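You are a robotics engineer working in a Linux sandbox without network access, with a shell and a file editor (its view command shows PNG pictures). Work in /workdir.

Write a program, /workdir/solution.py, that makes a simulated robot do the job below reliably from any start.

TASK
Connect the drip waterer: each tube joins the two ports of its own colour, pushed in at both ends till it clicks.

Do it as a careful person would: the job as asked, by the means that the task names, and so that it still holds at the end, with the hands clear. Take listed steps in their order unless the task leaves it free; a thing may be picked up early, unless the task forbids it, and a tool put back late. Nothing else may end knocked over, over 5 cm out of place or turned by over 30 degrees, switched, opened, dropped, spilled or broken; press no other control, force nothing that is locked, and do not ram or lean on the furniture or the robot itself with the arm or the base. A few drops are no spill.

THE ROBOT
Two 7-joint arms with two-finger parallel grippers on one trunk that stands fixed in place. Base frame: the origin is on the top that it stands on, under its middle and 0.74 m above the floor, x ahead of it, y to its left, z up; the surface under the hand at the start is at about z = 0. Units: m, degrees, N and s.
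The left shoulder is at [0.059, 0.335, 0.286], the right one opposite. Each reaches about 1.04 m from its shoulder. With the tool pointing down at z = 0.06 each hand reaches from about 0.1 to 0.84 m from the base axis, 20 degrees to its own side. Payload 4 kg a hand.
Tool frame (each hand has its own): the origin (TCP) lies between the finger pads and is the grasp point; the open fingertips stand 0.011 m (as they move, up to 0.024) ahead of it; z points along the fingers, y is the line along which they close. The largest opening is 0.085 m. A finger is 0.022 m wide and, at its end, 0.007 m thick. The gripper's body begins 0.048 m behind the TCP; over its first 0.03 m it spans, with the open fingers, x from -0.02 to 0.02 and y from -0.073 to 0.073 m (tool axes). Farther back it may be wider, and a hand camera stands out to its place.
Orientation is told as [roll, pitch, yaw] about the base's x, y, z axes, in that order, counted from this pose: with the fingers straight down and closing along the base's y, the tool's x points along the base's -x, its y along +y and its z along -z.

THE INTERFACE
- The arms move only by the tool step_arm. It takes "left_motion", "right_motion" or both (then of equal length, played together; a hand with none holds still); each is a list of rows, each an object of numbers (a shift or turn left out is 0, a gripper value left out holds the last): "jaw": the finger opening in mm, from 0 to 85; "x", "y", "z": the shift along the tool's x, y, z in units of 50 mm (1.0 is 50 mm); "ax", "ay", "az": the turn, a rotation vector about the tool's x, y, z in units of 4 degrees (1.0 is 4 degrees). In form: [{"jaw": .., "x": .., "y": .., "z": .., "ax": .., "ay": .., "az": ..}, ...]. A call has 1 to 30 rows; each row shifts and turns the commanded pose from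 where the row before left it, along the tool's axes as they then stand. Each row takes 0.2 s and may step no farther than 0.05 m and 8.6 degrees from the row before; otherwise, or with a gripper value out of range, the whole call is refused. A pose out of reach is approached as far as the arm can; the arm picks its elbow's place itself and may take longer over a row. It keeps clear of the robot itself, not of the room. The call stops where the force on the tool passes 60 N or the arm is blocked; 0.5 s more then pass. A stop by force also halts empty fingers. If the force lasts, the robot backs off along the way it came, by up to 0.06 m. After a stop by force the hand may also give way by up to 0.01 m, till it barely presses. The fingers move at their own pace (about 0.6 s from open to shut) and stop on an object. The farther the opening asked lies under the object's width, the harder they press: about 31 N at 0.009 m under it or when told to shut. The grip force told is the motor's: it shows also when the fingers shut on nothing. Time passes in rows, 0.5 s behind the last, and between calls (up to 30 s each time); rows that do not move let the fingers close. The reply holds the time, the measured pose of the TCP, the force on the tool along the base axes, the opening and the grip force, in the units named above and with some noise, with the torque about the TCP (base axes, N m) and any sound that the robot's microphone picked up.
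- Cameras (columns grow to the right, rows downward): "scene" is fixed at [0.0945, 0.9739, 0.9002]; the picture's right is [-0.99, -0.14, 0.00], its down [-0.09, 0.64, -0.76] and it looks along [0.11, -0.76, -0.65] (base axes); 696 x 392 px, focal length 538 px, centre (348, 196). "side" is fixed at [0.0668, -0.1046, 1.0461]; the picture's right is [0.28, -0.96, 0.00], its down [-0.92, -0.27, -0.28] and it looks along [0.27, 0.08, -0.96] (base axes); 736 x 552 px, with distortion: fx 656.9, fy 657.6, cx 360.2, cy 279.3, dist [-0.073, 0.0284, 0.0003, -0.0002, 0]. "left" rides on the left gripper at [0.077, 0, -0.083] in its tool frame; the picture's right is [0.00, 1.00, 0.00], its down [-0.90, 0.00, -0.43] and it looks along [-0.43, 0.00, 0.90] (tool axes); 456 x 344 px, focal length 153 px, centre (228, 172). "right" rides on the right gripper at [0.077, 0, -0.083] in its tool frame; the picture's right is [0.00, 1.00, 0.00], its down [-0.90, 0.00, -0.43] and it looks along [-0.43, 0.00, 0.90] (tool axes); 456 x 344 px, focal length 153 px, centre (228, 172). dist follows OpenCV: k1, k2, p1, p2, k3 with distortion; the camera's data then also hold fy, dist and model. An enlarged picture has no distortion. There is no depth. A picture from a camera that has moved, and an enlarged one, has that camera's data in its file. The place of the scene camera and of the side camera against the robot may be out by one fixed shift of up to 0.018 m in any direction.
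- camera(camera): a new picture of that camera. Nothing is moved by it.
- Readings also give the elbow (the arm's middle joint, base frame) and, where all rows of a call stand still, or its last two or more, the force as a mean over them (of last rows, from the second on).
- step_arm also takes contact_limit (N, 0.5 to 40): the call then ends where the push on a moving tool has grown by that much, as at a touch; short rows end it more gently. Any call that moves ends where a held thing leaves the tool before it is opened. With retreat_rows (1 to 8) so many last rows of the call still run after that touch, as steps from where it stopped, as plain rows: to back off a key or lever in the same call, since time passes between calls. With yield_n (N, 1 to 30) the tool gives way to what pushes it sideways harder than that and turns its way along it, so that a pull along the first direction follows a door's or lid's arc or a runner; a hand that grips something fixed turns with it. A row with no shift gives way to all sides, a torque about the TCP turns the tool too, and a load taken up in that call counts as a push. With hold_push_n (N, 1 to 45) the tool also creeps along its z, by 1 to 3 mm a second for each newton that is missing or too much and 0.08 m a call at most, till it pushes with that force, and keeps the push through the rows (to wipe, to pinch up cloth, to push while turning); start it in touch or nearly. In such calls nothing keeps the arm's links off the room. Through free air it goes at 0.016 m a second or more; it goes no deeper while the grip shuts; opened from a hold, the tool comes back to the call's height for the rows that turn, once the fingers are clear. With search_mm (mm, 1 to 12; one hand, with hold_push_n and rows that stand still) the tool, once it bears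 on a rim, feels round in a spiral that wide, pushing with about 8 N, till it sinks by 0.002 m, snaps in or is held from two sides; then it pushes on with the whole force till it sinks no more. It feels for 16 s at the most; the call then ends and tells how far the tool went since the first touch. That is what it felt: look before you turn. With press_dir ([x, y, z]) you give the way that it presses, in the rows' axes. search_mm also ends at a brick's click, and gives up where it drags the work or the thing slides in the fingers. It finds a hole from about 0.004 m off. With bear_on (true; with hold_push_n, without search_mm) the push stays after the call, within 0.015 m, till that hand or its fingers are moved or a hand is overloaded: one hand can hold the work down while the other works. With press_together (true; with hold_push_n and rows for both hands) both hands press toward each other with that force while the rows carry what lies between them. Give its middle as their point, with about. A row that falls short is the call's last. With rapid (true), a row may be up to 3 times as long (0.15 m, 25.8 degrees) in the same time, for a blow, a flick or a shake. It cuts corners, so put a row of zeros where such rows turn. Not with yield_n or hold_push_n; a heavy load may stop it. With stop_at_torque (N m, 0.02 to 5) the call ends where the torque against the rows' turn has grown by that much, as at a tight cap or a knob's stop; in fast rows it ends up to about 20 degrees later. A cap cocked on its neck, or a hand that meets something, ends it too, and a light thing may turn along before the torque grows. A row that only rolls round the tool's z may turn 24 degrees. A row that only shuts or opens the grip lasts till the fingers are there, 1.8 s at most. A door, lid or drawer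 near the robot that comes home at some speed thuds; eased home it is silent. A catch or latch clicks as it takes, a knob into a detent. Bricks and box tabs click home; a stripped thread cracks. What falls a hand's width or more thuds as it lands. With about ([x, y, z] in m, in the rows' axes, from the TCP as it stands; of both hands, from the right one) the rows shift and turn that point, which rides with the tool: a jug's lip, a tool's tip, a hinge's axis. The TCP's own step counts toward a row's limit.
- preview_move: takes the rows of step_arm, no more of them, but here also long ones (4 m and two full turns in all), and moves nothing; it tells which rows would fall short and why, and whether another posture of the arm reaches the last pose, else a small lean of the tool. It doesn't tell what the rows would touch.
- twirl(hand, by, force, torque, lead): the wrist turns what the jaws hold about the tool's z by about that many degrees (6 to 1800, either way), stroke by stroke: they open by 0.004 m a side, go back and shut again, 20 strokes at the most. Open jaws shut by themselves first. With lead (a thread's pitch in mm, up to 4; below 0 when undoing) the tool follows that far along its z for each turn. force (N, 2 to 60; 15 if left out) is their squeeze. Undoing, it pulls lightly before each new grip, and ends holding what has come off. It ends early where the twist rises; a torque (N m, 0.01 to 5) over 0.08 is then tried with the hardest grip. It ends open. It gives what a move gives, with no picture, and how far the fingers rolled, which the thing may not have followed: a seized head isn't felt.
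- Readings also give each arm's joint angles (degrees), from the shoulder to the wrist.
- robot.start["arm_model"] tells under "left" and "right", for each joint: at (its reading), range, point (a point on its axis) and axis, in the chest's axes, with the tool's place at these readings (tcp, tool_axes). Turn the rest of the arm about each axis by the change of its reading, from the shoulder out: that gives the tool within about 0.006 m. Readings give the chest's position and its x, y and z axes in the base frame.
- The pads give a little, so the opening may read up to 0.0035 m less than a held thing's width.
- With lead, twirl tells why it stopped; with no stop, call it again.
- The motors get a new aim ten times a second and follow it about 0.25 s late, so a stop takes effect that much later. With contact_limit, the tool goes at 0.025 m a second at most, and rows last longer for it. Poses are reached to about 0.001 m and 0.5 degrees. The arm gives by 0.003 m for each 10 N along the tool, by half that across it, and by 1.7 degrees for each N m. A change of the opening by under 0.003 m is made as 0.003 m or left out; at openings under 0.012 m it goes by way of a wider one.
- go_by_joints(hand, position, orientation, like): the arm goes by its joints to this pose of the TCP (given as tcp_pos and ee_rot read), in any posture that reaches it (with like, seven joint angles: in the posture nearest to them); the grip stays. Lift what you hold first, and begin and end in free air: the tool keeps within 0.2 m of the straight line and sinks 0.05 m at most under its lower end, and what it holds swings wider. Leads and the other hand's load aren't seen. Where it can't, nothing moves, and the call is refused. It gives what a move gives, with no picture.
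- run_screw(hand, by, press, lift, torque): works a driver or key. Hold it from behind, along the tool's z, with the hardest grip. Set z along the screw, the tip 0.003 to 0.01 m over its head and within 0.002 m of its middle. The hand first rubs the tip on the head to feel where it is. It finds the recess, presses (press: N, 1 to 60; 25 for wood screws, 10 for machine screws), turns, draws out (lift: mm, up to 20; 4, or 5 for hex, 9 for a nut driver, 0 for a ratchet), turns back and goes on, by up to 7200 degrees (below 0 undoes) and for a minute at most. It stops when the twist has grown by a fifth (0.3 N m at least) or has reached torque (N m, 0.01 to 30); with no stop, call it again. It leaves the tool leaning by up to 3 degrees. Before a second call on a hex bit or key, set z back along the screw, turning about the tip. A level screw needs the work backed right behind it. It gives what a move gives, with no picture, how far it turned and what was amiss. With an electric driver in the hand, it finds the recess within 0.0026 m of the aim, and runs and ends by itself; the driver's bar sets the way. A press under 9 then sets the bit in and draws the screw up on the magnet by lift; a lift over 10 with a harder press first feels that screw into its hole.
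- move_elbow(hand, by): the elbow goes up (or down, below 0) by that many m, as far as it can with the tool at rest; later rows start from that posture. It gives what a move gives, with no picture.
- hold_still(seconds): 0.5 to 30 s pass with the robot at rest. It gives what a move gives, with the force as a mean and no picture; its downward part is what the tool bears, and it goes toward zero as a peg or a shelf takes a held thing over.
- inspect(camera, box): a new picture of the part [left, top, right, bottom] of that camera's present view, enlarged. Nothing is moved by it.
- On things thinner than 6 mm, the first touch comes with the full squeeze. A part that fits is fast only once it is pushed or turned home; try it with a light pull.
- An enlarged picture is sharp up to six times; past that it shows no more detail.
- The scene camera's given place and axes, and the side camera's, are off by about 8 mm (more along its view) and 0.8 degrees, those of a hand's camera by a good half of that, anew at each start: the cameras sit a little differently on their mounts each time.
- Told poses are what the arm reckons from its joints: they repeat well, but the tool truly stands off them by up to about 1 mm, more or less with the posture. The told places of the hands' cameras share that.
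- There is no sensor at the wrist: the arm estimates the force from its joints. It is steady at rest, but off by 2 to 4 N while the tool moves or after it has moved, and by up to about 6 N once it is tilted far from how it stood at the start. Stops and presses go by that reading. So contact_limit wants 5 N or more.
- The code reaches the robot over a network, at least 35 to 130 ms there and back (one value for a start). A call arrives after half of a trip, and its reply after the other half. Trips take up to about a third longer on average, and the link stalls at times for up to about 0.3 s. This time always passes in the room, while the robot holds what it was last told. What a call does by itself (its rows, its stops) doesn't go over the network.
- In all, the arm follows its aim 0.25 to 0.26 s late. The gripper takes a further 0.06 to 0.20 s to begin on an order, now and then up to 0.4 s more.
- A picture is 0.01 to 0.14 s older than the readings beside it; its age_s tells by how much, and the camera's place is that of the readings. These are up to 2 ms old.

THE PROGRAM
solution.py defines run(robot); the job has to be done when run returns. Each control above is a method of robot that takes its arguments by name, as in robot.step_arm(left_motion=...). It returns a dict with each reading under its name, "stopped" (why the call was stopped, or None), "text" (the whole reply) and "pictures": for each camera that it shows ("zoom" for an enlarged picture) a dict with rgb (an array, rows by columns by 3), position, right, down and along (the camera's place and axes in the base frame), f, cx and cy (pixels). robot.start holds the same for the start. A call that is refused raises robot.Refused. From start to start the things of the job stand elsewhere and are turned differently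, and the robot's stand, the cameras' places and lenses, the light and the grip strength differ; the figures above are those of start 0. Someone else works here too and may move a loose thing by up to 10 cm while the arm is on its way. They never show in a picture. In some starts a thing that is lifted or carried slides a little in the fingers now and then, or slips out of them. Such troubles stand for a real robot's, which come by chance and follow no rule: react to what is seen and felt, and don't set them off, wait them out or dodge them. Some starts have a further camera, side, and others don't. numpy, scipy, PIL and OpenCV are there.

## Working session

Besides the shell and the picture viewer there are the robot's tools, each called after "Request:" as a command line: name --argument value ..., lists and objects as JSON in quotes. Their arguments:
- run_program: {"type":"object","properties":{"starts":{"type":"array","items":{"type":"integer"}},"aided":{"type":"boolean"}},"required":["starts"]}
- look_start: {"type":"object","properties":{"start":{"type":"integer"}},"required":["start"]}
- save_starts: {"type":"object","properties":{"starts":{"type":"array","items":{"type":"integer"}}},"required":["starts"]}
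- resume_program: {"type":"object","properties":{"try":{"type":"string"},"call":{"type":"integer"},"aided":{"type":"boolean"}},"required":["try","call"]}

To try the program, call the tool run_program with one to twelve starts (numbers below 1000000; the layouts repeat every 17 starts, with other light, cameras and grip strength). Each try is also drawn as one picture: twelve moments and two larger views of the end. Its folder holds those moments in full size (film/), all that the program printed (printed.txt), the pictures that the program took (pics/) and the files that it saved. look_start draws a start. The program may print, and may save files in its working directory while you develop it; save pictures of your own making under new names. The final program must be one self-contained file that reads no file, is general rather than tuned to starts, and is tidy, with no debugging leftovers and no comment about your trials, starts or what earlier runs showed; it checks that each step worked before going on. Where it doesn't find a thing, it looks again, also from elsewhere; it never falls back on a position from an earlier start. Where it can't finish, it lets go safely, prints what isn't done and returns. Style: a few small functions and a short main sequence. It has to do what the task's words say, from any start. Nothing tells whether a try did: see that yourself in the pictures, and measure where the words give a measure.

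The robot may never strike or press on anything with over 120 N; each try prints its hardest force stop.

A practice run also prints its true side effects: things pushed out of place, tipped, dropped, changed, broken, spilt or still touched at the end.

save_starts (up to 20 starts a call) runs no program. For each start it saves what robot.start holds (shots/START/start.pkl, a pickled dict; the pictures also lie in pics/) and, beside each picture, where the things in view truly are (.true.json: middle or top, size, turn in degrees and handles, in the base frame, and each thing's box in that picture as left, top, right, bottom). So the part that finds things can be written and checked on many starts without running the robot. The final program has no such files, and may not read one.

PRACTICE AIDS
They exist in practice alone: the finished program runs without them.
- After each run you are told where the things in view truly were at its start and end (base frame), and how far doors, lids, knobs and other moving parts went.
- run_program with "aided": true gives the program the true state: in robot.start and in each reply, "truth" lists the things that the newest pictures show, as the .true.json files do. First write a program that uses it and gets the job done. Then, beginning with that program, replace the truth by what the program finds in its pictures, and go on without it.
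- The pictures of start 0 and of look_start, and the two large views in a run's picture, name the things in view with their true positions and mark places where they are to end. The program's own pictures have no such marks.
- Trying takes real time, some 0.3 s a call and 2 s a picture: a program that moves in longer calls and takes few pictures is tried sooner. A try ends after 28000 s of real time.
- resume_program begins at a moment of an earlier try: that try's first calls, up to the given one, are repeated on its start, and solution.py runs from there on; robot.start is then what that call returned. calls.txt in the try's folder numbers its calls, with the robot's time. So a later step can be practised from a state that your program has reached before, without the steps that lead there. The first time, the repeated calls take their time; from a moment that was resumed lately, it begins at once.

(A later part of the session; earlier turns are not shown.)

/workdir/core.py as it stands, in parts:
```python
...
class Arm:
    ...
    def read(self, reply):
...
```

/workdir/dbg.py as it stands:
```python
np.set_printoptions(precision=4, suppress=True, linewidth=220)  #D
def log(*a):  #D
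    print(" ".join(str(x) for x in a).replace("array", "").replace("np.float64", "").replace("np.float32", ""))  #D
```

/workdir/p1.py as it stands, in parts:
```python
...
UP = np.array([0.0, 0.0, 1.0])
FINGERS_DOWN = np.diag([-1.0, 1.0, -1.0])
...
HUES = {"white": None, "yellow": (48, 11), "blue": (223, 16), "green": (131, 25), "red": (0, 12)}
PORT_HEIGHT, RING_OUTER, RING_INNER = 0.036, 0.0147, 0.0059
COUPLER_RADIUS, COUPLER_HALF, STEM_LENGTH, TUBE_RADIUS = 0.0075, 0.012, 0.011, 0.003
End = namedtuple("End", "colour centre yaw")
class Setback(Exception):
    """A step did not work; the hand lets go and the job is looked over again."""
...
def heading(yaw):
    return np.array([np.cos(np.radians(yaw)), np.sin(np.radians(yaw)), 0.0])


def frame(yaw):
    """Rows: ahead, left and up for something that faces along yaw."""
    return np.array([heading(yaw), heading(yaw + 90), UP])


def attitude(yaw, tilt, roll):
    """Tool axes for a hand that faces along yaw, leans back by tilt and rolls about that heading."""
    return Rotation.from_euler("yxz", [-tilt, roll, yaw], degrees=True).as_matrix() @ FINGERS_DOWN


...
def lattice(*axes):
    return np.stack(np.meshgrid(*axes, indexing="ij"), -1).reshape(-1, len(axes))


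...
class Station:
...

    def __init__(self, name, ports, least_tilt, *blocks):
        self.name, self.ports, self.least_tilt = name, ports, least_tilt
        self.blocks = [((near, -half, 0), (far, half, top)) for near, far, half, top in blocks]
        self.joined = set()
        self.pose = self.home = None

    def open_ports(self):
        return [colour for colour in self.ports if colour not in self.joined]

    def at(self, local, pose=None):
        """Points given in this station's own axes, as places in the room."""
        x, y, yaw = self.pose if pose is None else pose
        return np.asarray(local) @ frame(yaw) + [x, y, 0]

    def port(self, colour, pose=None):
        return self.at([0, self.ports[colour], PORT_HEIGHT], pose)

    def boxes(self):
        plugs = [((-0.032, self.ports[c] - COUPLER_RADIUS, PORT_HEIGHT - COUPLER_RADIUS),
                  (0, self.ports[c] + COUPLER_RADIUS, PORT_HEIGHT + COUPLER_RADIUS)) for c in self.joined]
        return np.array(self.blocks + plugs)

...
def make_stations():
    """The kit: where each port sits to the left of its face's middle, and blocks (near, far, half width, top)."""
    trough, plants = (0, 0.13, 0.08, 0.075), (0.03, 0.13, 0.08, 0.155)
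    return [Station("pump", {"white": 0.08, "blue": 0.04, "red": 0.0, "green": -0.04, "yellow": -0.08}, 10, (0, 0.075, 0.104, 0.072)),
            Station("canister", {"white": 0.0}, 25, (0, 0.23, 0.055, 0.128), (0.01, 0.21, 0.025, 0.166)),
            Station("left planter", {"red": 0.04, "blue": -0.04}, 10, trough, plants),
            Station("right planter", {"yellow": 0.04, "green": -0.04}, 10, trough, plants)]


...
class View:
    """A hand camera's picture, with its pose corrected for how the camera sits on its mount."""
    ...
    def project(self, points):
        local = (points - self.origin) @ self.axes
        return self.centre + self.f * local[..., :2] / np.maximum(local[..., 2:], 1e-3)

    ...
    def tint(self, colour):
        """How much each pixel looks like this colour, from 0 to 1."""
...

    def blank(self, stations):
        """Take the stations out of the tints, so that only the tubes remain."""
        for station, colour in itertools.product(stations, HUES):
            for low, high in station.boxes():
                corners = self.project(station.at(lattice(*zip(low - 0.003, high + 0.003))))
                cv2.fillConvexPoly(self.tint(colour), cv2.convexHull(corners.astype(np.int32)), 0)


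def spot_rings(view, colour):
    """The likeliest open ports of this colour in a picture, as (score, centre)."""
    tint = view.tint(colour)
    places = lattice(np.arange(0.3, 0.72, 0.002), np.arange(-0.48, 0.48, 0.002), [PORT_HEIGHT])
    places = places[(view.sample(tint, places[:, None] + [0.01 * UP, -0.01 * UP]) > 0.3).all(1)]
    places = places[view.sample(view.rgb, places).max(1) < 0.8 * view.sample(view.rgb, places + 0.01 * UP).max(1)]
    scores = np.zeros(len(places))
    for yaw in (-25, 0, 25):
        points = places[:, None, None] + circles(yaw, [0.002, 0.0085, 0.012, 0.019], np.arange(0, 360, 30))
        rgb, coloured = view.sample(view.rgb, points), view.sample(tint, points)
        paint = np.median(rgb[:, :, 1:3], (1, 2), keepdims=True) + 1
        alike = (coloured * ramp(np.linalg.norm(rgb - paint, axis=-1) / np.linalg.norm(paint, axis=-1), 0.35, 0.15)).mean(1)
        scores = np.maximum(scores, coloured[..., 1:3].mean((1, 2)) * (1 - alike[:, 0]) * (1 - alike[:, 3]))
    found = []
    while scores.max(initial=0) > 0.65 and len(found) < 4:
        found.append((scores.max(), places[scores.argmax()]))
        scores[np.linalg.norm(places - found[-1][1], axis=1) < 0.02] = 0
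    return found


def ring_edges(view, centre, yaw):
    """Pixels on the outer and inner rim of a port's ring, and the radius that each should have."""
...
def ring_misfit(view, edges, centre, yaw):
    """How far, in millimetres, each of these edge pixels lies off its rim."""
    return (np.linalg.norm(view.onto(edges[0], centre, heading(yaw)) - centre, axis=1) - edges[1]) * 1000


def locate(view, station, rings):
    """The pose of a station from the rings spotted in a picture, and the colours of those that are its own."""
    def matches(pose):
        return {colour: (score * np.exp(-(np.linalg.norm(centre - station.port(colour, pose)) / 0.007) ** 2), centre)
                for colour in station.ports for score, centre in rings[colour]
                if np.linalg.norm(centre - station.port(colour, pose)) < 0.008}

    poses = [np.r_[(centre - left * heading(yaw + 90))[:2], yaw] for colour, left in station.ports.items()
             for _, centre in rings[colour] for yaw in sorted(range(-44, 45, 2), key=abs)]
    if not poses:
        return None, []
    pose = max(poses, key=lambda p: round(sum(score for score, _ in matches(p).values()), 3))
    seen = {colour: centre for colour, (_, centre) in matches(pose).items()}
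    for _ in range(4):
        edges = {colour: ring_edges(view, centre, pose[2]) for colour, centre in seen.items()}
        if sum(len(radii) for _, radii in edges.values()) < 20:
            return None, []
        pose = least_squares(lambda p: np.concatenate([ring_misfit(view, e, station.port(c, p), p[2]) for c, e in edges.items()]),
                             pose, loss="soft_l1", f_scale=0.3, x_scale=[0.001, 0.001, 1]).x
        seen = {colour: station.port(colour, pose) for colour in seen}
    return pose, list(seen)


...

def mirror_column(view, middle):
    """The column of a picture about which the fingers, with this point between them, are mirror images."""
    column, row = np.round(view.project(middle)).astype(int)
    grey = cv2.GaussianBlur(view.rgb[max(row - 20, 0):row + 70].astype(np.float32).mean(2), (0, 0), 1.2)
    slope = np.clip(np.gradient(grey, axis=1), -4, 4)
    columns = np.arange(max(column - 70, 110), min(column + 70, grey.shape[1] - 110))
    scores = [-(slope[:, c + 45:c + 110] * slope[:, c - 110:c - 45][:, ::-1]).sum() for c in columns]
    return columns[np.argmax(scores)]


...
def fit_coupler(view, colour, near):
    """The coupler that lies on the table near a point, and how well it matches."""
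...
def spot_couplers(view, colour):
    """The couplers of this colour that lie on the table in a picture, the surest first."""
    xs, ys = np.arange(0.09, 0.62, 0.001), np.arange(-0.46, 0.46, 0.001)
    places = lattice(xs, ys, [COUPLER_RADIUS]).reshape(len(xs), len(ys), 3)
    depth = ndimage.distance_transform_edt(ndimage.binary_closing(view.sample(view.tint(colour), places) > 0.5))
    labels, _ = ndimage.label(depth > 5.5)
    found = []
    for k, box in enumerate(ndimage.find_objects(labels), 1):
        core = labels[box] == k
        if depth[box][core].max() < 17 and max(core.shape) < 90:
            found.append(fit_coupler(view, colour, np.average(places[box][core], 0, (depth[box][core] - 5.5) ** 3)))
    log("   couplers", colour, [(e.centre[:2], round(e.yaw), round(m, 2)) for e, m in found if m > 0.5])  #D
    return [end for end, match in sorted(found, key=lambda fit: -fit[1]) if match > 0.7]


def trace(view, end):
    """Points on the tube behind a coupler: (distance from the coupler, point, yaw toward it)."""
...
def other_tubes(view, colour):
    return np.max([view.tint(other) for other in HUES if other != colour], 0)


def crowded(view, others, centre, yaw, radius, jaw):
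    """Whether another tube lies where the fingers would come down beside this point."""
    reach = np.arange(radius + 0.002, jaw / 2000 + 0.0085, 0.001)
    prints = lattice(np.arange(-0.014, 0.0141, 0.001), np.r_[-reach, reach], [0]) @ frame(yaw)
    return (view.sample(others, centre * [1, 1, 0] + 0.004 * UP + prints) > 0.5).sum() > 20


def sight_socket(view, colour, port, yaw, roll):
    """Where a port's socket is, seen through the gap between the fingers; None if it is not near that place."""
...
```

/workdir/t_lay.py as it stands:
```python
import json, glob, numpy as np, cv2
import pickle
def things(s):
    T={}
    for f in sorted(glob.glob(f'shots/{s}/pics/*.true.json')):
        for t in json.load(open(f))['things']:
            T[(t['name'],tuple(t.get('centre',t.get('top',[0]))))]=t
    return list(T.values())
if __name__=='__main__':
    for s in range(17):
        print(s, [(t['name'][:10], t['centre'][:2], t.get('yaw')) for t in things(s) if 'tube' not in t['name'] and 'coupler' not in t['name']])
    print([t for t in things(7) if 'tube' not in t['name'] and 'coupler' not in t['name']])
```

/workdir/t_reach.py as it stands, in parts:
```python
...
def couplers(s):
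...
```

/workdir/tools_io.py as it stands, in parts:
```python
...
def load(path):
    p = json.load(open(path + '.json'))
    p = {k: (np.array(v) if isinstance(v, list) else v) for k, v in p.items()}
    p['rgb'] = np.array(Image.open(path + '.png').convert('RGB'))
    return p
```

```bash
cd /workdir && python3 - <<'E'
s=open('p1.py').read()
a=s.index("def locate("); b=s.index("def mirror_column")
s=s[:a]+'''def fit_rings(view, station, pose, centres):
    """A station's pose from the rims of its rings, given roughly as {colour: centre}, and the share of rim that fits."""
    for _ in range(4):
        edges = {colour: ring_edges(view, centre, pose[2]) for colour, centre in centres.items()}
        if sum(len(radii) for _, radii in edges.values()) < 20:
            return pose, 0.0
        fit = least_squares(lambda p: np.concatenate([ring_misfit(view, e, station.port(c, p), p[2]) for c, e in edges.items()]),
                            pose, loss="soft_l1", f_scale=0.3, x_scale=[0.001, 0.001, 1])
        pose, centres = fit.x, {colour: station.port(colour, fit.x) for colour in centres}
    return pose, (np.abs(fit.fun) < 1.0).sum() / (96 * len(centres))


def locate(view, station):
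    """The pose of a station from its open ports in a picture, and the colours of the ports seen."""
    rings = [(colour, *ring) for colour in station.ports for ring in spot_rings(view, colour)]
    best = (0.0, None, {})
    for colour, _, centre in rings:
        def fellows(pose):
            return {c: other for c, _, other in rings if np.linalg.norm(other - station.port(c, pose)) < 0.007}

        poses = [np.r_[(centre - station.ports[colour] * heading(yaw + 90))[:2], yaw] for yaw in sorted(range(-44, 45, 2), key=abs)]
        pose = max(poses, key=lambda p: len(fellows(p)))
        centres = fellows(pose)
        if len(centres) >= len(best[2]):
            pose, share = fit_rings(view, station, pose, centres)
            if share > 0.4 and abs(pose[2]) < 60 and share * len(centres) > best[0]:
                best = (share * len(centres), pose, centres)
    log("   locate", station.name, best[1], round(best[0], 2), list(best[2]))  #D
    return best[1], list(best[2])


def fit_mount(views, pump, fingers):
    """How a camera sits on its mount, and the pump's pose, from views of its open ports taken from several sides.

    fingers is (view, point between the fingertips, column of that view about which they are mirrored).
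    """
    sightings = []
    for k, view in enumerate(views):
        for colour in pump.open_ports():
            for centre in [c for _, c in spot_rings(view, colour) if np.linalg.norm(c - pump.port(colour)) < 0.03][:1]:
                for _ in range(3):
                    edges = ring_edges(view, centre, pump.pose[2])
                    centre = least_squares(lambda c: np.r_[ring_misfit(view, edges, c, pump.pose[2]), c - centre], centre,
                                           loss="soft_l1", f_scale=0.3, x_scale=0.001).x
                if len(edges[1]) > 50:
                    sightings.append((k, colour, edges))
    if len({k for k, _, _ in sightings}) < 4:
        raise Setback("the pump's rings were not seen from enough sides")

    def misfit(x):
        mount, pose, slack = x[:6], x[6:9], x[9:].reshape(-1, 3)
        moved = [View(view.picture, mount) for view in views]
        rims = np.concatenate([ring_misfit(moved[k], edges, pump.port(c, pose) + slack[k], pose[2]) for k, c, edges in sightings])
        aside = View(fingers[0].picture, mount).project(fingers[1])[0] - fingers[2]
        return np.r_[rims / (1 + (rims / 0.6) ** 2) ** 0.25, aside * 3, mount[:3] * 200, mount[3:] * 100, slack.ravel() * 2000]

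    scale = np.r_[[0.001] * 3, [0.005] * 3, 0.001, 0.001, 1, [0.001] * 3 * len(views)]
    x = least_squares(misfit, np.r_[np.zeros(6), pump.pose, np.zeros(3 * len(views))], x_scale=scale, xtol=1e-4, ftol=1e-4).x
    log("   mount", x[:9], len(sightings), np.abs(x[9:]).max())  #D
    return x[:6], x[6:9]


'''+s[b:]
s=s.replace("for yaw in (-25, 0, 25):","for yaw in range(-30, 31, 10):").replace("scores.max(initial=0) > 0.65","scores.max(initial=0) > 0.55")
s=s.replace('''    def blank(self, stations):
        """Take the stations out of the tints, so that only the tubes remain."""
        for station, colour in itertools.product(stations, HUES):
            for low, high in station.boxes():
                corners = self.project(station.at(lattice(*zip(low - 0.003, high + 0.003))))
                cv2.fillConvexPoly(self.tint(colour), cv2.convexHull(corners.astype(np.int32)), 0)
''','''    def blank(self, station):
        """Take a station out of the tints, so that it is not mistaken for anything else."""
        for (low, high), colour in itertools.product(station.boxes(), HUES):
            corners = self.project(station.at(lattice(*zip(low - 0.002, high + 0.002))))
            cv2.fillConvexPoly(self.tint(colour), cv2.convexHull(corners.astype(np.int32)), 0)
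''')
s=s.replace('''    return [end for end, match in sorted(found, key=lambda fit: -fit[1]) if match > 0.7]
''','''    ends = []
    for end, match in sorted(found, key=lambda fit: -fit[1]):
        if match > 0.7 and all(np.linalg.norm(end.centre - other.centre) > 0.012 for other in ends):
            ends.append(end)
    return ends
''')
open('p1.py','w').write(s)
E
cat > t_sur.py <<'E'
import pickle, time, sys, glob
exec(open('p1.py').read()); exec(open('dbg.py').read())
from t_reach import couplers
_log=log
def data(s): return pickle.load(open((glob.glob(f'runs/008_start{s}/data.pkl')+glob.glob(f'runs/007_start{s}/data.pkl'))[0],'rb'))
if __name__=='__main__':
  res={}
  for s in range(17):
    d=data(s); t0=time.time(); LOG=[]
    log=lambda *a:LOG.append(a)
    S=make_stations(); pump=S[0]; Z=np.zeros(6)
    pump.pose,seen=locate(View(d['left','pano'],Z),pump)
    pic,place,axes,_=d['left','fingers']; mid=place+axes@[0.011,0,0.012]
    m,pump.pose=fit_mount([View(p,Z) for p in d['left','cal']],pump,(View(pic,Z),mid,mirror_column(View(pic,Z),mid)))
    t1=time.time()
    v=View(d['left','pano'],m); v.blank(pump)
    for st in S[1:]:
        st.pose,seen=locate(v,st); v.blank(st)
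    t2=time.time()
    T=couplers(s); errs=[]; ends=[]
    for c in HUES:
        es=spot_couplers(v,c); ends+=es
        if len(es)!=2: _log('   !!',c,es)
        for e in es:
            t=min([t for t in T if t[0]==c],key=lambda t:np.linalg.norm(t[1]-e.centre))
            errs.append((np.linalg.norm((t[1]-0.0015*heading(t[2])-e.centre)[:2])*1000,abs((t[2]-e.yaw+180)%360-180),len(list(trace(v,e)))))
    _log(s,[(a[2].round(3),a[3],len(a[4])) for a in LOG if 'locate' in a[0]][1:],np.max(errs,0).round(1),np.min(errs,0)[2],min(m for a in LOG if 'couplers' in a[0] for _,_,m in a[2]),np.round([t1-t0,t2-t1,time.time()-t2],1))
    res[s]=(m,[st.pose for st in S],[tuple(e) for e in ends])
  pickle.dump(res,open('tmp/sur.pkl','wb'))
E
python3 t_sur.py
```

```text
0 [(([ 0.506,  0.149, -7.547]), (0.93), 1), (([ 0.472,  0.306, 12.274]), (1.92), 2), (([ 0.493, -0.29 , 11.977]), (1.22), 2)] [ 1.5  2.7 21. ] 21.0 0.83 [2.  0.5 1.3]
1 [(([0.477, 0.145, 3.206]), (0.96), 1), (([ 0.479,  0.313, 11.784]), (1.92), 2), (([  0.438,  -0.278, -17.398]), (1.73), 2)] [ 1.7  2.6 21. ] 21.0 0.85 [2.3 0.4 1.3]
2 [(([ 0.492,  0.157, -7.012]), (0.91), 1), (([0.473, 0.315, 3.055]), (1.86), 2), (([  0.566,  -0.233, -13.208]), (1.83), 2)] [ 1.8  3.  21. ] 21.0 0.86 [2.2 0.5 1.3]
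3 [(([0.499, 0.134, 1.263]), (0.71), 1), (([ 0.557,  0.299, 18.404]), (1.29), 2), (([  0.483,  -0.282, -10.307]), (1.26), 2)] [ 1.9  4.5 21. ] 17.0 0.54 [2.5 0.5 1.7]
4 [(([ 0.439,  0.15 , -4.707]), (0.84), 1), (([ 0.429,  0.316, 15.81 ]), (1.68), 2), (([ 0.479, -0.292,  0.331]), (1.32), 2)] [ 1.6  4.1 21. ] 7.0 0.84 [2.4 0.5 1.3]
5 [(([ 0.495,  0.145, -0.641]), (0.86), 1), (([ 0.426,  0.311, -3.35 ]), (1.49), 2), (([  0.473,  -0.27 , -14.734]), (1.65), 2)] [ 1.5  2.6 21. ] 21.0 0.85 [2.2 0.5 1.2]
6 [(([ 0.458,  0.151, -3.297]), (0.82), 1), (([0.493, 0.311, 4.197]), (1.4), 2), (([ 0.478, -0.284,  0.559]), (1.28), 2)] [ 2.4  4.1 21. ] 21.0 0.84 [2.1 0.4 1.1]
7 [(([0.456, 0.149, 2.517]), (0.94), 1), (([ 0.498,  0.315, 11.882]), (1.55), 2), (([  0.566,  -0.18 , -30.269]), (0.89), 1)] [ 2.9  3.4 21. ] 21.0 0.56 [2.  0.4 1.2]
8 [(([ 0.486,  0.141, -2.294]), (0.79), 1), (([ 0.508,  0.309, 23.678]), (1.44), 2), (([ 0.51 , -0.283, -3.218]), (1.22), 2)] [ 2.7  2.5 21. ] 13.0 0.55 [1.9 0.4 1.2]
9 [(([0.488, 0.137, 5.972]), (0.85), 1), (([ 0.493,  0.303, 22.861]), (1.74), 2), (([  0.489,  -0.279, -10.105]), (1.44), 2)] [ 3.9  3.3 21. ] 21.0 0.52 [1.8 0.4 1.6]
10 [(([  0.484,   0.154, -12.988]), (0.92), 1), (([0.484, 0.321, 3.706]), (1.85), 2), (([ 0.521, -0.272,  1.228]), (1.5), 2)] [ 1.9  3.1 21. ] 14.0 0.82 [1.9 0.4 1. ]
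11 [(([0.508, 0.15 , 3.396]), (0.99), 1), (([0.479, 0.313, 0.009]), (1.85), 2), (([ 0.517, -0.274, -6.603]), (1.66), 2)] [ 1.8  3.3 21. ] 21.0 0.86 [2.  0.5 1.1]
12 [(([  0.465,   0.156, -12.94 ]), (0.9), 1), (([0.502, 0.321, 2.999]), (1.72), 2), (([ 0.508, -0.286, -1.741]), (1.53), 2)] [ 1.6  1.5 21. ] 21.0 0.86 [2.  0.4 1.1]
13 [(([0.457, 0.137, 1.849]), (0.82), 1), (([0.563, 0.304, 9.03 ]), (1.39), 2), (([ 0.449, -0.289, -5.227]), (1.38), 2)] [ 2.2  3.4 21. ] 21.0 0.54 [2.  0.4 3.2]
14 [(([0.481, 0.156, 1.186]), (0.96), 1), (([0.492, 0.311, 9.896]), (1.7), 2), (([ 0.474, -0.28 ,  1.229]), (1.42), 2)] [ 1.9  3.4 21. ] 21.0 0.83 [1.8 0.4 1. ]
15 [(([0.479, 0.148, 1.174]), (0.91), 1), (([ 0.545,  0.309, 16.789]), (1.98), 2), (([  0.448,  -0.261, -14.982]), (1.71), 2)] [ 1.8  3.1 21. ] 10.0 0.85 [1.9 0.4 1. ]
16 [(([ 0.44 ,  0.148, -4.471]), (0.9), 1), (([ 0.58 ,  0.293, 23.212]), (1.93), 2), (([ 0.59 , -0.174,  7.212]), (0.9), 1)] [ 2.   1.1 21. ] 21.0 0.53 [1.7 0.3 2.2]
```

```bash
cd /workdir && cat > p2.py <<'E'


# ---------------------------------------------------------------- moving

def hand_outline():
    """Points on the outside of a slightly open gripper and of its camera, in tool axes."""
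    depth, half_x, half_y = np.array([(-0.2, 0.05, 0.05), (-0.10, 0.045, 0.05), (-0.078, 0.045, 0.067), (-0.075, 0.02, 0.067),
                                      (-0.067, 0.02, 0.067), (-0.027, 0.02, 0.042), (-0.013, 0.013, 0.028),
                                      (0.012, 0.011, 0.025), (0.024, 0.011, 0.018)]).T
    border = [p for p in lattice(np.linspace(-1, 1, 3), np.linspace(-1, 1, 9)) if np.abs(p).max() == 1]
    gripper = [(a * np.interp(z, depth, half_x), b * np.interp(z, depth, half_y), z) for z in np.arange(0.024, -0.2, -0.008) for a, b in border]
    return np.vstack([gripper, lattice(np.linspace(0.05, 0.11, 5), np.linspace(-0.03, 0.03, 5), [-0.11, -0.065])])


HAND = hand_outline()


def grip_place(point, lean, jaw):
    """Where the TCP goes for the fingertips to straddle a point and all but touch the table."""
    axes = attitude(*lean)
    tips = lattice([-0.011, 0.011], np.array([-1, 1]) * (jaw / 2000 + 0.007), [0.024]) @ axes.T
    return point + axes[:, 2] * (0.001 - tips[:, 2].min() - point[2]) / axes[2, 2]


class Arm:
    """One arm with its hand and camera."""

    def __init__(self, robot, name):
        self.robot, self.name, self.side = robot, name, 1 if name == "left" else -1
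        self.model = {key: np.array(value) for key, value in robot.start["arm_model"][name].items()}
        self.chest = np.array(robot.start["chest position"])
        self.mount, self.calibrated = np.zeros(6), False
        self.read(robot.start)
        self.lean = np.array([robot.start[name + "_ee_rot"][2], 0.0, 0.0])

    def read(self, reply):
        self.place = np.array(reply[self.name + "_tcp_pos"])
        self.axes = Rotation.from_euler("xyz", reply[self.name + "_ee_rot"], degrees=True).as_matrix() @ FINGERS_DOWN
        self.joints = np.array(reply[self.name + "_joint angles"])
        self.force = np.array(reply[self.name + "_force"])
        self.opening = reply[self.name + "_opening"]
        if reply.get("stopped") or reply.get("heard"): log("     >", reply.get("stopped"), reply.get("heard"), self.place, self.force, reply["time"])  #D
        return reply

    def natural(self, yaw):
        """The same heading, counted the way round that this wrist can turn."""
        return self.side * ((self.side * yaw + 45) % 360 - 45)

    def forward(self, joints):
        """The tool's place and axes, and the elbow's place, at these joint angles."""
        model, turn, shift = self.model, np.eye(3), self.chest
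        turns = Rotation.from_rotvec(model["axis"] * (joints - model["at"])[:, None], degrees=True).as_matrix()
        for k, (point, own) in enumerate(zip(model["point"], turns)):
            if k == 3:
                elbow = turn @ point + shift
            shift, turn = shift + turn @ (point - own @ point), turn @ own
        return turn @ model["tcp"] + shift, turn @ model["tool_axes"].T, elbow

    def strain(self, q, elbow):
        """How near a posture comes to each of its bounds: 0 is at ease, 1 is as far as it should go."""
        outward = (elbow[1] * self.side - (0.40 if self.side > 0 else 0.355)) / 0.035
        return np.maximum(0, [(45 - q[5]) / 22, (q[5] - 95) / 16, (abs(q[6]) - 135) / 25, (q[3] - 130) / 11, outward])

    def posture(self, place, lean):
        """Joint angles for a pose, with the elbow in and the wrist well bent, and their strain."""
        axes = attitude(*lean)

        def cost(q):
            p, a, elbow = self.forward(q)
            return np.r_[(p - place) * 1000, (a - axes).ravel() * 80, self.strain(q, elbow) * 0.3, (q[2] + 15) * 0.003]

        low, high = (self.model["range"] + [3, -3]).T
        low[5] = 15
        seed = np.clip(np.r_[self.joints[:6], self.joints[6] - self.side * (lean[0] - self.lean[0])], low + 1, high - 1)
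        fit = least_squares(cost, seed, bounds=(low, high), x_scale=10.0, xtol=1e-4, ftol=1e-4, max_nfev=80)
        return fit.x, np.abs(fit.fun[:12]).max() + self.strain(fit.x, self.forward(fit.x)[2]).max()

    def fly(self, place, lean, stride=0.13):
        """Go through free air along a straight line, in short hops between chosen postures."""
        start, goal = np.r_[self.place, self.lean], np.r_[place, lean]
        count = int(max(np.linalg.norm((goal - start)[:3]) / stride, np.abs(goal - start)[3:].max() / 50)) + 1
        for aim in np.linspace(start, goal, count + 1)[1:]:
            joints, strain = self.posture(aim[:3], aim[3:])
            reached, axes, _ = self.forward(joints)
            angles = Rotation.from_matrix(axes @ FINGERS_DOWN).as_euler("xyz", degrees=True)
            if strain > 1.2: log("     fly", self.name, aim, "strain %.2f" % strain, joints.round())  #D
            try:
                reply = self.robot.go_by_joints(hand=self.name, position=reached.tolist(), orientation=angles.tolist(), like=joints.tolist())
            except self.robot.Refused as refusal:
                raise Setback(f"the {self.name} arm found no way: {refusal}")
            self.lean = aim[3:]
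            if self.read(reply)["stopped"]:
                raise Setback(f"the {self.name} arm was stopped: {reply['stopped']}")

    def glide(self, place, lean=None, pace=0.02, **options):
        """Move the tool in a straight line, by at most pace a row, turning it to a lean if one is given."""
        turn = np.zeros(3)
        if lean is not None:
            self.lean, turn = np.array(lean, float), Rotation.from_matrix(self.axes.T @ attitude(*lean)).as_rotvec()
        shift, rows = place - self.place, []
        count = min(30, int(max(np.linalg.norm(shift) / pace, np.degrees(np.linalg.norm(turn)) / 6)) + 1)
        for k in range(count):
            axes = self.axes @ Rotation.from_rotvec(turn * k / count).as_matrix()
            rows.append(dict(zip(("x", "y", "z", "ax", "ay", "az"), (np.r_[axes.T @ shift / 0.05, np.degrees(turn) / 4] / count).tolist())))
        return self.step(rows, **options)

    def step(self, rows, **options):
        return self.read(self.robot.step_arm(**{self.name + "_motion": rows}, **options))

    def jaw(self, millimetres):
        self.step([{"jaw": millimetres}, {}])

    def rest(self, seconds=0.6):
        self.read(self.robot.hold_still(seconds=seconds))

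    def look(self, point, zoom):
        """An enlarged view about a point in the room."""
        local = self.axes.T @ (point - self.place) - [0.077, 0, -0.083]
        depth, half = max(local @ [-0.43, 0, 0.903], 0.01), np.array([228, 172]) / zoom
        middle = np.clip([228, 172] + 153 * np.array([local[1], local @ [-0.903, 0, -0.43]]) / depth, half, [456, 344] - half)
        box = [int(round(v)) for v in (*(middle - half), *(middle + half))]
        return View(self.robot.inspect(camera=self.name, box=box)["pictures"]["zoom"], self.mount)

    def panorama(self):
        """One sharp view of all that lies in front of the fingers, pieced together from enlarged pictures."""
        whole, f, centre = np.zeros((688, 1368, 3), np.uint8), 459.0, np.array([684.0, 516.0])
        for top, left in itertools.product((0, 114), (0, 152, 304)):
            tile = self.robot.inspect(camera=self.name, box=[left, top, left + 152, top + 115])["pictures"]["zoom"]
            scale = f / tile["f"]
            shift = centre - 0.5 - scale * (np.array([tile["cx"], tile["cy"]]) - 0.5)
            cv2.warpAffine(tile["rgb"], np.c_[np.eye(2) * scale, shift], whole.shape[1::-1], whole, borderMode=cv2.BORDER_TRANSPARENT)
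        return View({**tile, "rgb": whole, "f": f, "cx": centre[0], "cy": centre[1]}, self.mount)
E
cat > p3.py <<'E'


# ---------------------------------------------------------------- the job

LOOKOUTS = [(0.28, 0.0, 0.38), (0.42, 0.14, 0.38), (0.42, -0.14, 0.38)]
WORK_HALF_WIDTH, TRAVEL_HEIGHT, CARRY_HEIGHT = 0.462, 0.21, 0.105
STAND_OFF, PUSH, GRIP_JAW = 0.026, 18, 22


class Job:
    """What is known of the table, and the steps that change it. One arm works while the other is parked."""

    def __init__(self, robot):
        self.arms = {1: Arm(robot, "left"), -1: Arm(robot, "right")}
        self.stations = make_stations()
        self.pump = self.stations[0]
        self.arm, self.view, self.ends, self.awkward = self.arms[1], None, [], []

    def open_ports(self, colours=HUES):
        return [(station, colour) for colour in colours for station in self.stations if colour in station.open_ports()]

    # Looking

    def use(self, arm):
        if arm is not self.arm:
            self.park(self.arm)
        self.arm = arm
        if not arm.calibrated:
            self.calibrate(arm)

    def park(self, arm):
        arm.fly([arm.place[0], arm.place[1], max(arm.place[2], TRAVEL_HEIGHT)], arm.lean) if arm.place[2] < TRAVEL_HEIGHT - 0.02 else None
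        arm.fly([0.56, 0.36 * arm.side, 0.48], [30 * arm.side, 25, 0], 0.2)

    def overlook(self, lookout):
        self.arm.fly(lookout, [0, 12, 0], 0.2)
        self.arm.rest()
        return self.arm.panorama()

    def find_pump(self):
        self.park(self.arms[-self.arm.side])
        for lookout in LOOKOUTS:
            self.pump.pose, colours = locate(self.overlook(lookout), self.pump)
            if len(colours) >= 3:
                return
        self.pump.pose = None
        raise Setback("the pump was not found")

    def calibrate(self, arm):
        """Measure how the camera sits on the hand, from the pump's rings and from the fingers themselves."""
        middle, views = self.pump.at([0, 0, PORT_HEIGHT]), []
        arm.mount = np.zeros(6)
        arm.fly(middle + [-0.16, 0, 0.22], [0, 15, 0], 0.2)
        arm.jaw(15)
        tips = arm.place + arm.axes @ [0.011, 0, 0.012]
        fingers = arm.look(tips, 6)
        arm.jaw(85)
        for yaw, tilt, back, up in (0, 15, 0.12, 0.14), (-30, 15, 0.11, 0.11), (0, 0, 0.07, 0.12), (30, 15, 0.11, 0.11), (0, 35, 0.08, 0.07):
            yaw += self.pump.pose[2]
            arm.fly(middle - back * heading(yaw) + up * UP, [yaw, tilt, 0])
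            arm.rest(0.8)
            views.append(arm.look(middle, 2.4))
        arm.fly(middle + [-0.12, 0, 0.2], [0, 15, 0])
        arm.mount, self.pump.pose = fit_mount(views, self.pump, (fingers, tips, mirror_column(fingers, tips)))
        arm.calibrated = True

    def survey(self):
        """Find the open ports and the loose couplers, looking from further places while any is missing."""
        seen, self.ends = set(), []
        for lookout in LOOKOUTS:
            view = self.overlook(lookout)
            self.view = view if lookout is LOOKOUTS[0] else self.view
            for station in self.stations:
                pose, colours = locate(view, station)
                if colours and station not in seen:
                    seen.add(station)
                    if station.pose is None or max(np.linalg.norm(station.port(c, pose) - station.port(c)) for c in colours) > 0.005:
                        station.pose = station.home = pose
                        log("  ", station.name, "at", pose)  #D
                if station.pose is not None:
                    view.blank(station)
            for colour in HUES:
                for end in spot_couplers(view, colour) if self.open_ports([colour]) else ():
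                    known = [e for e in self.ends if e.colour == colour]
                    if len(known) < len(self.open_ports([colour])) and all(np.linalg.norm(e.centre - end.centre) > 0.02 for e in known):
                        self.ends.append(end)
            if len(self.ends) == len(self.open_ports()) and all(station in seen for station, _ in self.open_ports()):
                return
        if any(station.pose is None for station in self.stations):
            raise Setback("a planter or the canister was not found")

    # Planning

    def gap(self, points, skip=None):
        """The least distance from points to the stations and to the sides of the work area."""
        return min([WORK_HALF_WIDTH - np.abs(points[:, 1]).max()] + [s.gap(points) for s in self.stations if s is not skip and s.pose is not None])

    def trouble(self, arm, places, lean, skip=None):
        """How awkward these places are for a hand at this lean: 0 is at ease, over 1 will not do."""
        points = HAND @ attitude(*lean).T
        tight = max(0, (0.02 - min(self.gap(points + place, skip) for place in places)) / 0.016)
        wrist = places[0] - 0.31 * attitude(*lean)[:, 2] - arm.chest - self.arms[-arm.side].model["point"][1]
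        tight = max(tight, (0.27 - np.linalg.norm(wrist)) / 0.05)
        return tight if tight > 1 else max([tight] + [arm.posture(place, lean)[1] for place in places])

    def easiest(self, arm, options, skip=None):
        """Of (penalty, places, lean) options, the (cost, lean) of the easiest that will do; the cost is infinite if none does."""
        best = (np.inf, None)
        for penalty, places, lean in sorted(options, key=lambda option: option[0]):
            if penalty < best[0]:
                trouble = self.trouble(arm, places, lean, skip)
                best = min(best, (penalty + trouble if trouble <= 1 else np.inf, lean), key=lambda option: option[0])
        return best

    def port_lean(self, arm, station, colour, tilt):
        """The (cost, lean) with which a hand can bring a coupler up to a port and push it home."""
        yaw, options = station.pose[2], []
        seat = station.port(colour) - (COUPLER_HALF + 0.002) * heading(yaw)
        if tilt < station.least_tilt or self.gap(seat - np.outer([0.03, 0.045, 0.06], heading(yaw)), station) < 0.008:
            return np.inf, None
        for roll in (0, 8, -8, 16, -16, 24, -24):
            place = seat - 0.02 * attitude(yaw, tilt, roll)[:, 2]
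            options.append((abs(roll) / 60, [place, place - STAND_OFF * heading(yaw)], (yaw, tilt, roll)))
        return self.easiest(arm, options, station)

    def plan(self, arm, end, station):
        """The leans for picking an end up and for plugging it in, or None if that can't be done from where it lies."""
        if any(np.linalg.norm(end.centre - spot) < 0.008 for spot in self.awkward):
            return None
        if crowded(self.view, other_tubes(self.view, end.colour), end.centre, end.yaw, COUPLER_RADIUS, GRIP_JAW):
            return None
        plans = []
        for tilt in (10, 16, 22, 28):
            push_cost, push = self.port_lean(arm, station, end.colour, tilt)
            leans = [(arm.natural(end.yaw), tilt, roll) for roll in (0, 8, -8, 15, -15) if push]
            pick_cost, pick = self.easiest(arm, [(abs(lean[2]) / 20, [grip_place(end.centre, lean, GRIP_JAW)], lean) for lean in leans])
            if pick:
                plans.append((pick_cost + push_cost + abs(tilt - 16) / 60, pick, push))
        return min(plans)[1:] if plans else None

    def hand_for(self, station, colour):
        """The left hand serves the left one of a tube's two ports, so that the tube ends up in a plain bow."""
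        other = next(s for s in self.stations if colour in s.ports and s is not station)
        return self.arms[1 if station.pose[1] > other.pose[1] else -1]

    def tasks(self):
        """Each loose end with the station that it belongs in; tubes that are half done come first."""
        tasks = []
        for colour in sorted(HUES, key=lambda c: len(self.open_ports([c]))):
            stations = sorted((s for s, _ in self.open_ports([colour])), key=lambda s: s.pose[1])
            ends = sorted((e for e in self.ends if e.colour == colour), key=lambda e: e.centre[1] + 0.1 * heading(e.yaw)[1])
            if len(ends) == 1 and ends[0].yaw > 0:
                stations = stations[-1:]
            tasks += sorted(zip(ends, stations), key=lambda task: self.hand_for(task[1], colour) is not self.arm)
        return tasks

    # Handling

    def descend_on(self, arm, point, lean, jaw):
        self.use(arm)
        arm.fly(point * [1, 1, 0] + TRAVEL_HEIGHT * UP, lean, 0.2)
        arm.jaw(jaw)
        arm.fly(point + 0.065 * UP, lean)
        arm.rest()

    def grip(self, arm, place, lean, width):
        """Come straight down to a place and shut the fingers there on something of this width."""
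        arm.glide(place + 0.018 * UP, lean)
        arm.rest(0.5)
        arm.glide(place, lean, pace=0.004, contact_limit=8)
        arm.rest(0.5)
        log("   down", (arm.place - place) * 1000, arm.force)  #D
        if np.linalg.norm(arm.place - place) > 0.0035:
            raise Setback("the fingers met something on their way down")
        arm.jaw(0)
        log("   grip", arm.opening, arm.force)  #D
        if not width - 0.0035 < arm.opening < width + 0.0022:
            raise Setback(f"the fingers shut to {arm.opening * 1000:.1f} mm")

    def pick(self, arm, end, lean):
        """Take a coupler from the table; returns where its middle is in the tool's axes."""
        self.descend_on(arm, grip_place(end.centre, lean, GRIP_JAW), lean, 40)
        view = arm.look(end.centre, 5)
        near, match = fit_coupler(view, end.colour, end.centre)
        turn = (near.yaw - end.yaw + 180) % 360 - 180
        log("   close", (near.centre - end.centre)[:2] * 1000, round(turn, 1), round(match, 2))  #D
        try:
            if match < 0.8 or abs(turn) > 20 or np.linalg.norm(near.centre - end.centre) > 0.012:
                raise Setback("the coupler does not lie as it seemed to")
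            lean = (lean[0] + turn, *lean[1:])
            arm.jaw(GRIP_JAW)
            self.grip(arm, grip_place(near.centre - 0.002 * heading(near.yaw), lean, GRIP_JAW), lean, 2 * COUPLER_RADIUS)
        except Setback:
            self.awkward.append(end.centre)
            raise
        arm.look(near.centre, 6)  #D
        return arm.axes.T @ (near.centre - arm.place)

    def carry(self, arm, place, lean):
        """Lift what the hand holds and bring it to carrying height over a place, round the stations."""
        width = arm.opening
        if arm.glide(arm.place * [1, 1, 0] + CARRY_HEIGHT * UP, contact_limit=15)["stopped"]:
            raise Setback("the tube is caught")
        start, goal = np.r_[arm.place, arm.lean], np.r_[place[:2], CARRY_HEIGHT, lean]

        def margin(route):
            poses = np.vstack([np.linspace(a, b, 8) for a, b in zip(route, route[1:])])[2:-2]
            return min(0.02, min(self.gap(pose[:3] + HAND @ attitude(*pose[3:]).T) for pose in poses))

        routes = [[start, goal]] + [[start, start + (goal - start) * share + [-back, 0, up, 0, 0, 0], goal]
                                    for back, up, share in itertools.product((0.04, 0.08, 0.12), (0, 0.05), (0.5, 0.8, 0.2))]
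        route = max(routes, key=margin)
        log("   route", len(route), round(margin(route), 3))  #D
        for pose in route[1:]:
            arm.fly(pose[:3], pose[3:], 0.1)
        if arm.opening < width - 0.002:
            raise Setback("it slipped out of the fingers")

    def plug(self, arm, hold, station, colour, lean):
        """Carry the held coupler to its port and push it in till it clicks."""
        ahead, offset = heading(lean[0]), attitude(*lean) @ hold + COUPLER_HALF * heading(lean[0])
        port = station.port(colour)
        self.carry(arm, port - offset - STAND_OFF * ahead, lean)
        if arm.glide(port - offset - STAND_OFF * ahead - 0.002 * UP, lean, contact_limit=10)["stopped"]:
            raise Setback("the hand met something in front of the port")
        arm.rest()
        port = sight_socket(arm.look(arm.place + arm.axes @ hold + 0.004 * UP, 6), colour, port, lean[0], lean[2])
        if port is None:
            raise Setback(f"the {colour} port is not where it was")
        arm.glide(port - offset - (STEM_LENGTH + 0.005) * ahead, lean)
        arm.rest(0.5)
        arm.glide(port - offset - (STEM_LENGTH + 0.002) * ahead, lean)
        log("   ready", frame(lean[0]) @ (arm.place + offset - port) * 1000, arm.force, arm.joints)  #D
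        reply = arm.step([{}] * 3, hold_push_n=PUSH, search_mm=5, press_dir=(arm.axes.T @ ahead).tolist())
        log("   pushed", frame(lean[0]) @ (arm.place + offset - port) * 1000, arm.force, reply.get("heard"), [l for l in reply["text"].split("\n") if not l.startswith(("left", "right", "chest", "heard", "stopped"))])  #D
        arm.look(arm.place + arm.axes @ hold + 0.004 * UP, 6)  #D
        home = arm.place
        for k in range(4):  #D
            arm.step([dict(zip("xyz", (arm.axes.T @ ahead * -0.0007 / 0.05).tolist())), {}, {}])  #D
            log("   pull", frame(lean[0]) @ (arm.place - home) * 1000, frame(lean[0]) @ arm.force)  #D
            if arm.force @ ahead > 6: break  #D
        arm.glide(home)  #D
        if reply.get("heard") != "snap":
            raise Setback("no click")
        station.joined.add(colour)

    def let_go(self):
        """Open the fingers a little and lift the hand clear."""
        arm = self.arm
        arm.jaw(max(GRIP_JAW, arm.opening * 1000 + 6))
        if arm.place[2] < CARRY_HEIGHT:
            arm.glide(arm.place + 0.06 * UP)
        if arm.place[2] < TRAVEL_HEIGHT:
            arm.fly(arm.place * [1, 1, 0] + TRAVEL_HEIGHT * UP, arm.lean)

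    def connect(self, end, station, pick, push):
        arm = self.hand_for(station, end.colour)
        log("connect", end.colour, end.centre[:2], "to", station.name, arm.name, np.round(pick), np.round(push))  #D
        hold = self.pick(arm, end, pick)
        source = arm.place, arm.lean
        try:
            self.plug(arm, hold, station, end.colour, push)
        except Setback:
            if arm.opening > 0.01:
                if arm.place[2] < 0.07:
                    arm.glide(arm.place - 0.02 * heading(arm.lean[0]), pace=0.002, contact_limit=8)
                self.carry(arm, *source)
                arm.glide(source[0] + 0.002 * UP, contact_limit=8)
            raise

    def advance(self):
        """Do the next thing that brings the job nearer its end."""
        for end, station in self.tasks():
            plan = self.plan(self.hand_for(station, end.colour), end, station)
            if plan:
                return self.connect(end, station, *plan)
            log("   no plan for", end.colour, end.centre[:2], round(end.yaw), station.name)  #D
        raise StopIteration


def run(robot):
    job = Job(robot)
    job.find_pump()
    job.use(job.arm)
    for _ in range(16):
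        job.survey()
        if not job.open_ports():
            break
        try:
            job.advance()
        except Setback as setback:
            print("Setback:", setback)
        except StopIteration:
            break
        job.let_go()
    job.park(job.arm)
    print("." * 1500)  #D
    print("open:", [(s.name, c) for s, c in job.open_ports()])
E
python3 - <<'E'
s=open('/workdir/p1.py').read()
s=s.replace('''    rings = [(colour, *ring) for colour in station.ports for ring in spot_rings(view, colour)]
''','''    rings = [(colour, score, centre) for colour in station.ports for score, centre in spot_rings(view, colour)
             if station.pose is None or np.linalg.norm(centre - station.port(colour)) < station.leeway]
''')
s=s.replace('def __init__(self, name, ports, least_tilt, *blocks):\n        self.name, self.ports, self.least_tilt = name, ports, least_tilt','def __init__(self, name, ports, blocks, least_tilt=10, leeway=0.15):\n        self.name, self.ports, self.least_tilt, self.leeway = name, ports, least_tilt, leeway')
s=s.replace('''-0.08}, 10, (0, 0.075, 0.104, 0.072)),''','''-0.08}, [(0, 0.075, 0.104, 0.072)], leeway=0.005),''').replace('''{"white": 0.0}, 25, (0, 0.23, 0.055, 0.128), (0.01, 0.21, 0.025, 0.166)),''','''{"white": 0.0}, [(0, 0.23, 0.055, 0.128), (0.01, 0.21, 0.025, 0.166)], least_tilt=25),''').replace(", 10, trough, plants)",", planter)").replace("trough, plants = (0, 0.13, 0.08, 0.075), (0.03, 0.13, 0.08, 0.155)","planter = [(0, 0.13, 0.08, 0.075), (0.03, 0.13, 0.08, 0.155)]")
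s=s.replace('''    log("   locate", station.name, best[1], round(best[0], 2), list(best[2]))  #D\n''','')
s=s.replace('''    log("   couplers", colour, [(e.centre[:2], round(e.yaw), round(m, 2)) for e, m in found if m > 0.5])  #D\n''','''    if any(0.6 < m < 0.8 for e, m in found): log("   couplers", colour, [(e.centre[:2], round(e.yaw), round(m, 2)) for e, m in found if m > 0.6])  #D\n''')
open('/workdir/p1.py','w').write(s)
E
cat > build.sh <<'E'
cat p1.py dbg.py p2.py p3.py > solution.py
E
sh build.sh
cat > t_plan.py <<'E'
import pickle, time, sys, glob
exec(open('solution.py').read())
def data(s): return pickle.load(open((glob.glob(f'runs/008_start{s}/data.pkl')+glob.glob(f'runs/007_start{s}/data.pkl'))[0],'rb'))
res=pickle.load(open('tmp/sur.pkl','rb'))
class Rb: pass
def job(s):
    rb=Rb(); rb.start=pickle.load(open(f'shots/{s}/start.pkl','rb'))
    J=Job(rb); J.view=View(data(s)['left','pano'],res[s][0])
    for st,p in zip(J.stations,res[s][1]): st.pose=st.home=p; J.view.blank(st)
    J.ends=[End(*e) for e in res[s][2]]
    return J
if __name__=='__main__':
  for s in range(17):
    J=job(s); t0=time.time(); out=[]
    for e,st in J.tasks():
        a=J.hand_for(st,e.colour); p=J.plan(a,e,st)
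        if p: out.append(f"{e.colour[0]}{a.name[0].upper()} {p[0][1]}/{p[0][2]}/{p[1][2]}")
        else:
            why='crowd' if crowded(J.view, other_tubes(J.view, e.colour), e.centre, e.yaw, COUPLER_RADIUS, GRIP_JAW) else 'PORT' if not any(J.port_lean(a,st,e.colour,t)[1] for t in (10,16,22,28)) else 'reach'
            out.append(f"{e.colour[0]}{a.name[0].upper()} {why}")
    print(s,' | '.join(out),round(time.time()-t0,1))
  for a in J.arms.values(): print(a.posture(np.array([0.56, 0.36 * a.side, 0.48]), [30 * a.side, 25, 0]), a.posture(np.array(LOOKOUTS[1]),[0,12,0]), a.posture(np.array(LOOKOUTS[2]),[0,12,0]))
E
python3 t_plan.py
```

```text
0 wL 28/0/8 | wR 16/0/0 | yL 16/0/0 | yR 16/8/-16 | bL 28/0/24 | bR 28/0/0 | gL 16/0/0 | gR 16/-15/-24 | rL 16/15/16 | rR 28/-8/0 7.6
1 wL 28/0/8 | wR 22/0/0 | yL 22/0/0 | yR 16/0/-8 | bL 16/15/0 | bR 16/0/0 | gL crowd | gR 16/-8/-24 | rL 16/15/16 | rR 28/-15/0 7.0
2 wL 28/0/16 | wR 16/0/0 | yL 16/0/0 | yR PORT | bL 16/-8/8 | bR 16/0/0 | gL crowd | gR 16/15/-16 | rL 16/8/24 | rR 16/0/0 5.2
3 wL 28/0/0 | wR 16/0/0 | yL crowd | yR 22/0/-8 | bL crowd | bR crowd | gL 16/0/0 | gR 16/0/-16 | rL 28/15/8 | rR 28/0/0 5.0
4 wL reach | wR 16/0/16 | yL 16/-8/0 | yR 16/8/-16 | bL crowd | bR 28/15/0 | gL 16/0/0 | gR 16/-8/-24 | rL 16/15/24 | rR 28/-8/0 6.3
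5 wL reach | wR 10/15/8 | yL 16/0/0 | yR 28/0/-8 | bL crowd | bR 22/-15/0 | gL crowd | gR crowd | rL 10/15/16 | rR 28/-15/0 4.7
6 wL reach | wR 10/0/8 | yL 16/-15/0 | yR reach | bL PORT | bR crowd | gL crowd | gR crowd | rL 16/15/16 | rR 28/-15/0 6.8
7 wL 28/0/16 | wR 16/0/16 | yL 16/0/0 | yR PORT | bL crowd | bR crowd | gL 28/-15/0 | gR 22/0/16 | rL reach | rR 28/0/0 5.4
8 wL 28/0/8 | wR crowd | yL crowd | yR 22/0/-8 | bL crowd | bR 22/-15/0 | gL 16/0/0 | gR crowd | rL 22/15/8 | rR 16/0/0 5.0
9 wL 28/0/0 | wR 16/0/0 | yL 10/-15/0 | yR reach | bL 16/15/-8 | bR crowd | gL 16/0/0 | gR crowd | rL 28/0/24 | rR 28/-15/0 6.4
10 wL 28/0/24 | wR 22/0/0 | yL crowd | yR 28/0/-8 | bL crowd | bR crowd | gL crowd | gR crowd | rL 16/15/24 | rR 16/0/0 4.9
11 wL 28/0/0 | wR crowd | yL 10/-15/0 | yR 10/15/-8 | bL crowd | bR crowd | gL 16/-8/0 | gR 16/0/-16 | rL reach | rR 28/0/0 6.1
12 wL 28/0/24 | wR 16/15/8 | yL crowd | yR 22/0/-16 | bL 16/0/0 | bR 28/-15/0 | gL 16/0/0 | gR crowd | rL 16/15/24 | rR 16/0/0 6.9
13 wL 28/-8/8 | wR crowd | yL 28/-8/0 | yR 22/0/-24 | bL crowd | bR crowd | gL 16/0/0 | gR 16/-15/-24 | rL 16/15/16 | rR 22/0/0 7.5
14 wL 28/-15/8 | wR reach | yL 16/-8/0 | yR 22/0/-24 | bL PORT | bR 16/8/0 | gL 16/0/0 | gR crowd | rL 22/0/24 | rR 28/-15/0 8.7
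15 wL 28/0/8 | wR 22/0/0 | yL 16/0/-8 | yR 16/8/-8 | bL PORT | bR 22/-15/0 | gL crowd | gR crowd | rL 16/15/16 | rR 16/0/0 7.1
16 wL 28/0/24 | wR 16/0/16 | yL reach | yR PORT | bL PORT | bR 28/-8/0 | gL 16/0/0 | gR crowd | rL 10/15/8 | rR 28/0/0 5.9
(array([-16.6529,  13.1038, -30.1386,  66.8868,  23.0672,  82.7089, 139.1587]), np.float64(0.1700568564764146)) (array([  2.6382,   7.2042, -34.3189,  87.9528,  11.4594,  76.5802, 141.8594]), np.float64(0.27857847803065694)) (array([ 50.313 ,  37.0749, -19.3761,  43.5343,  22.5411,  95.3036, 117.7519]), np.float64(0.022777638015123496))
(array([-13.0828,  12.5306, -24.9003,  67.0307,  21.3371,  82.2363, 140.3082]), np.float64(0.21266079587436465)) (array([ 51.9168,  36.6434, -15.0007,  43.6708,  19.6965,  94.7964, 119.0313]), np.float64(0.00011520431233869033)) (array([  1.6439,   7.3169, -35.5075,  87.9451,  11.6772,  76.6026, 141.6529]), np.float64(0.2672636504668422))
```

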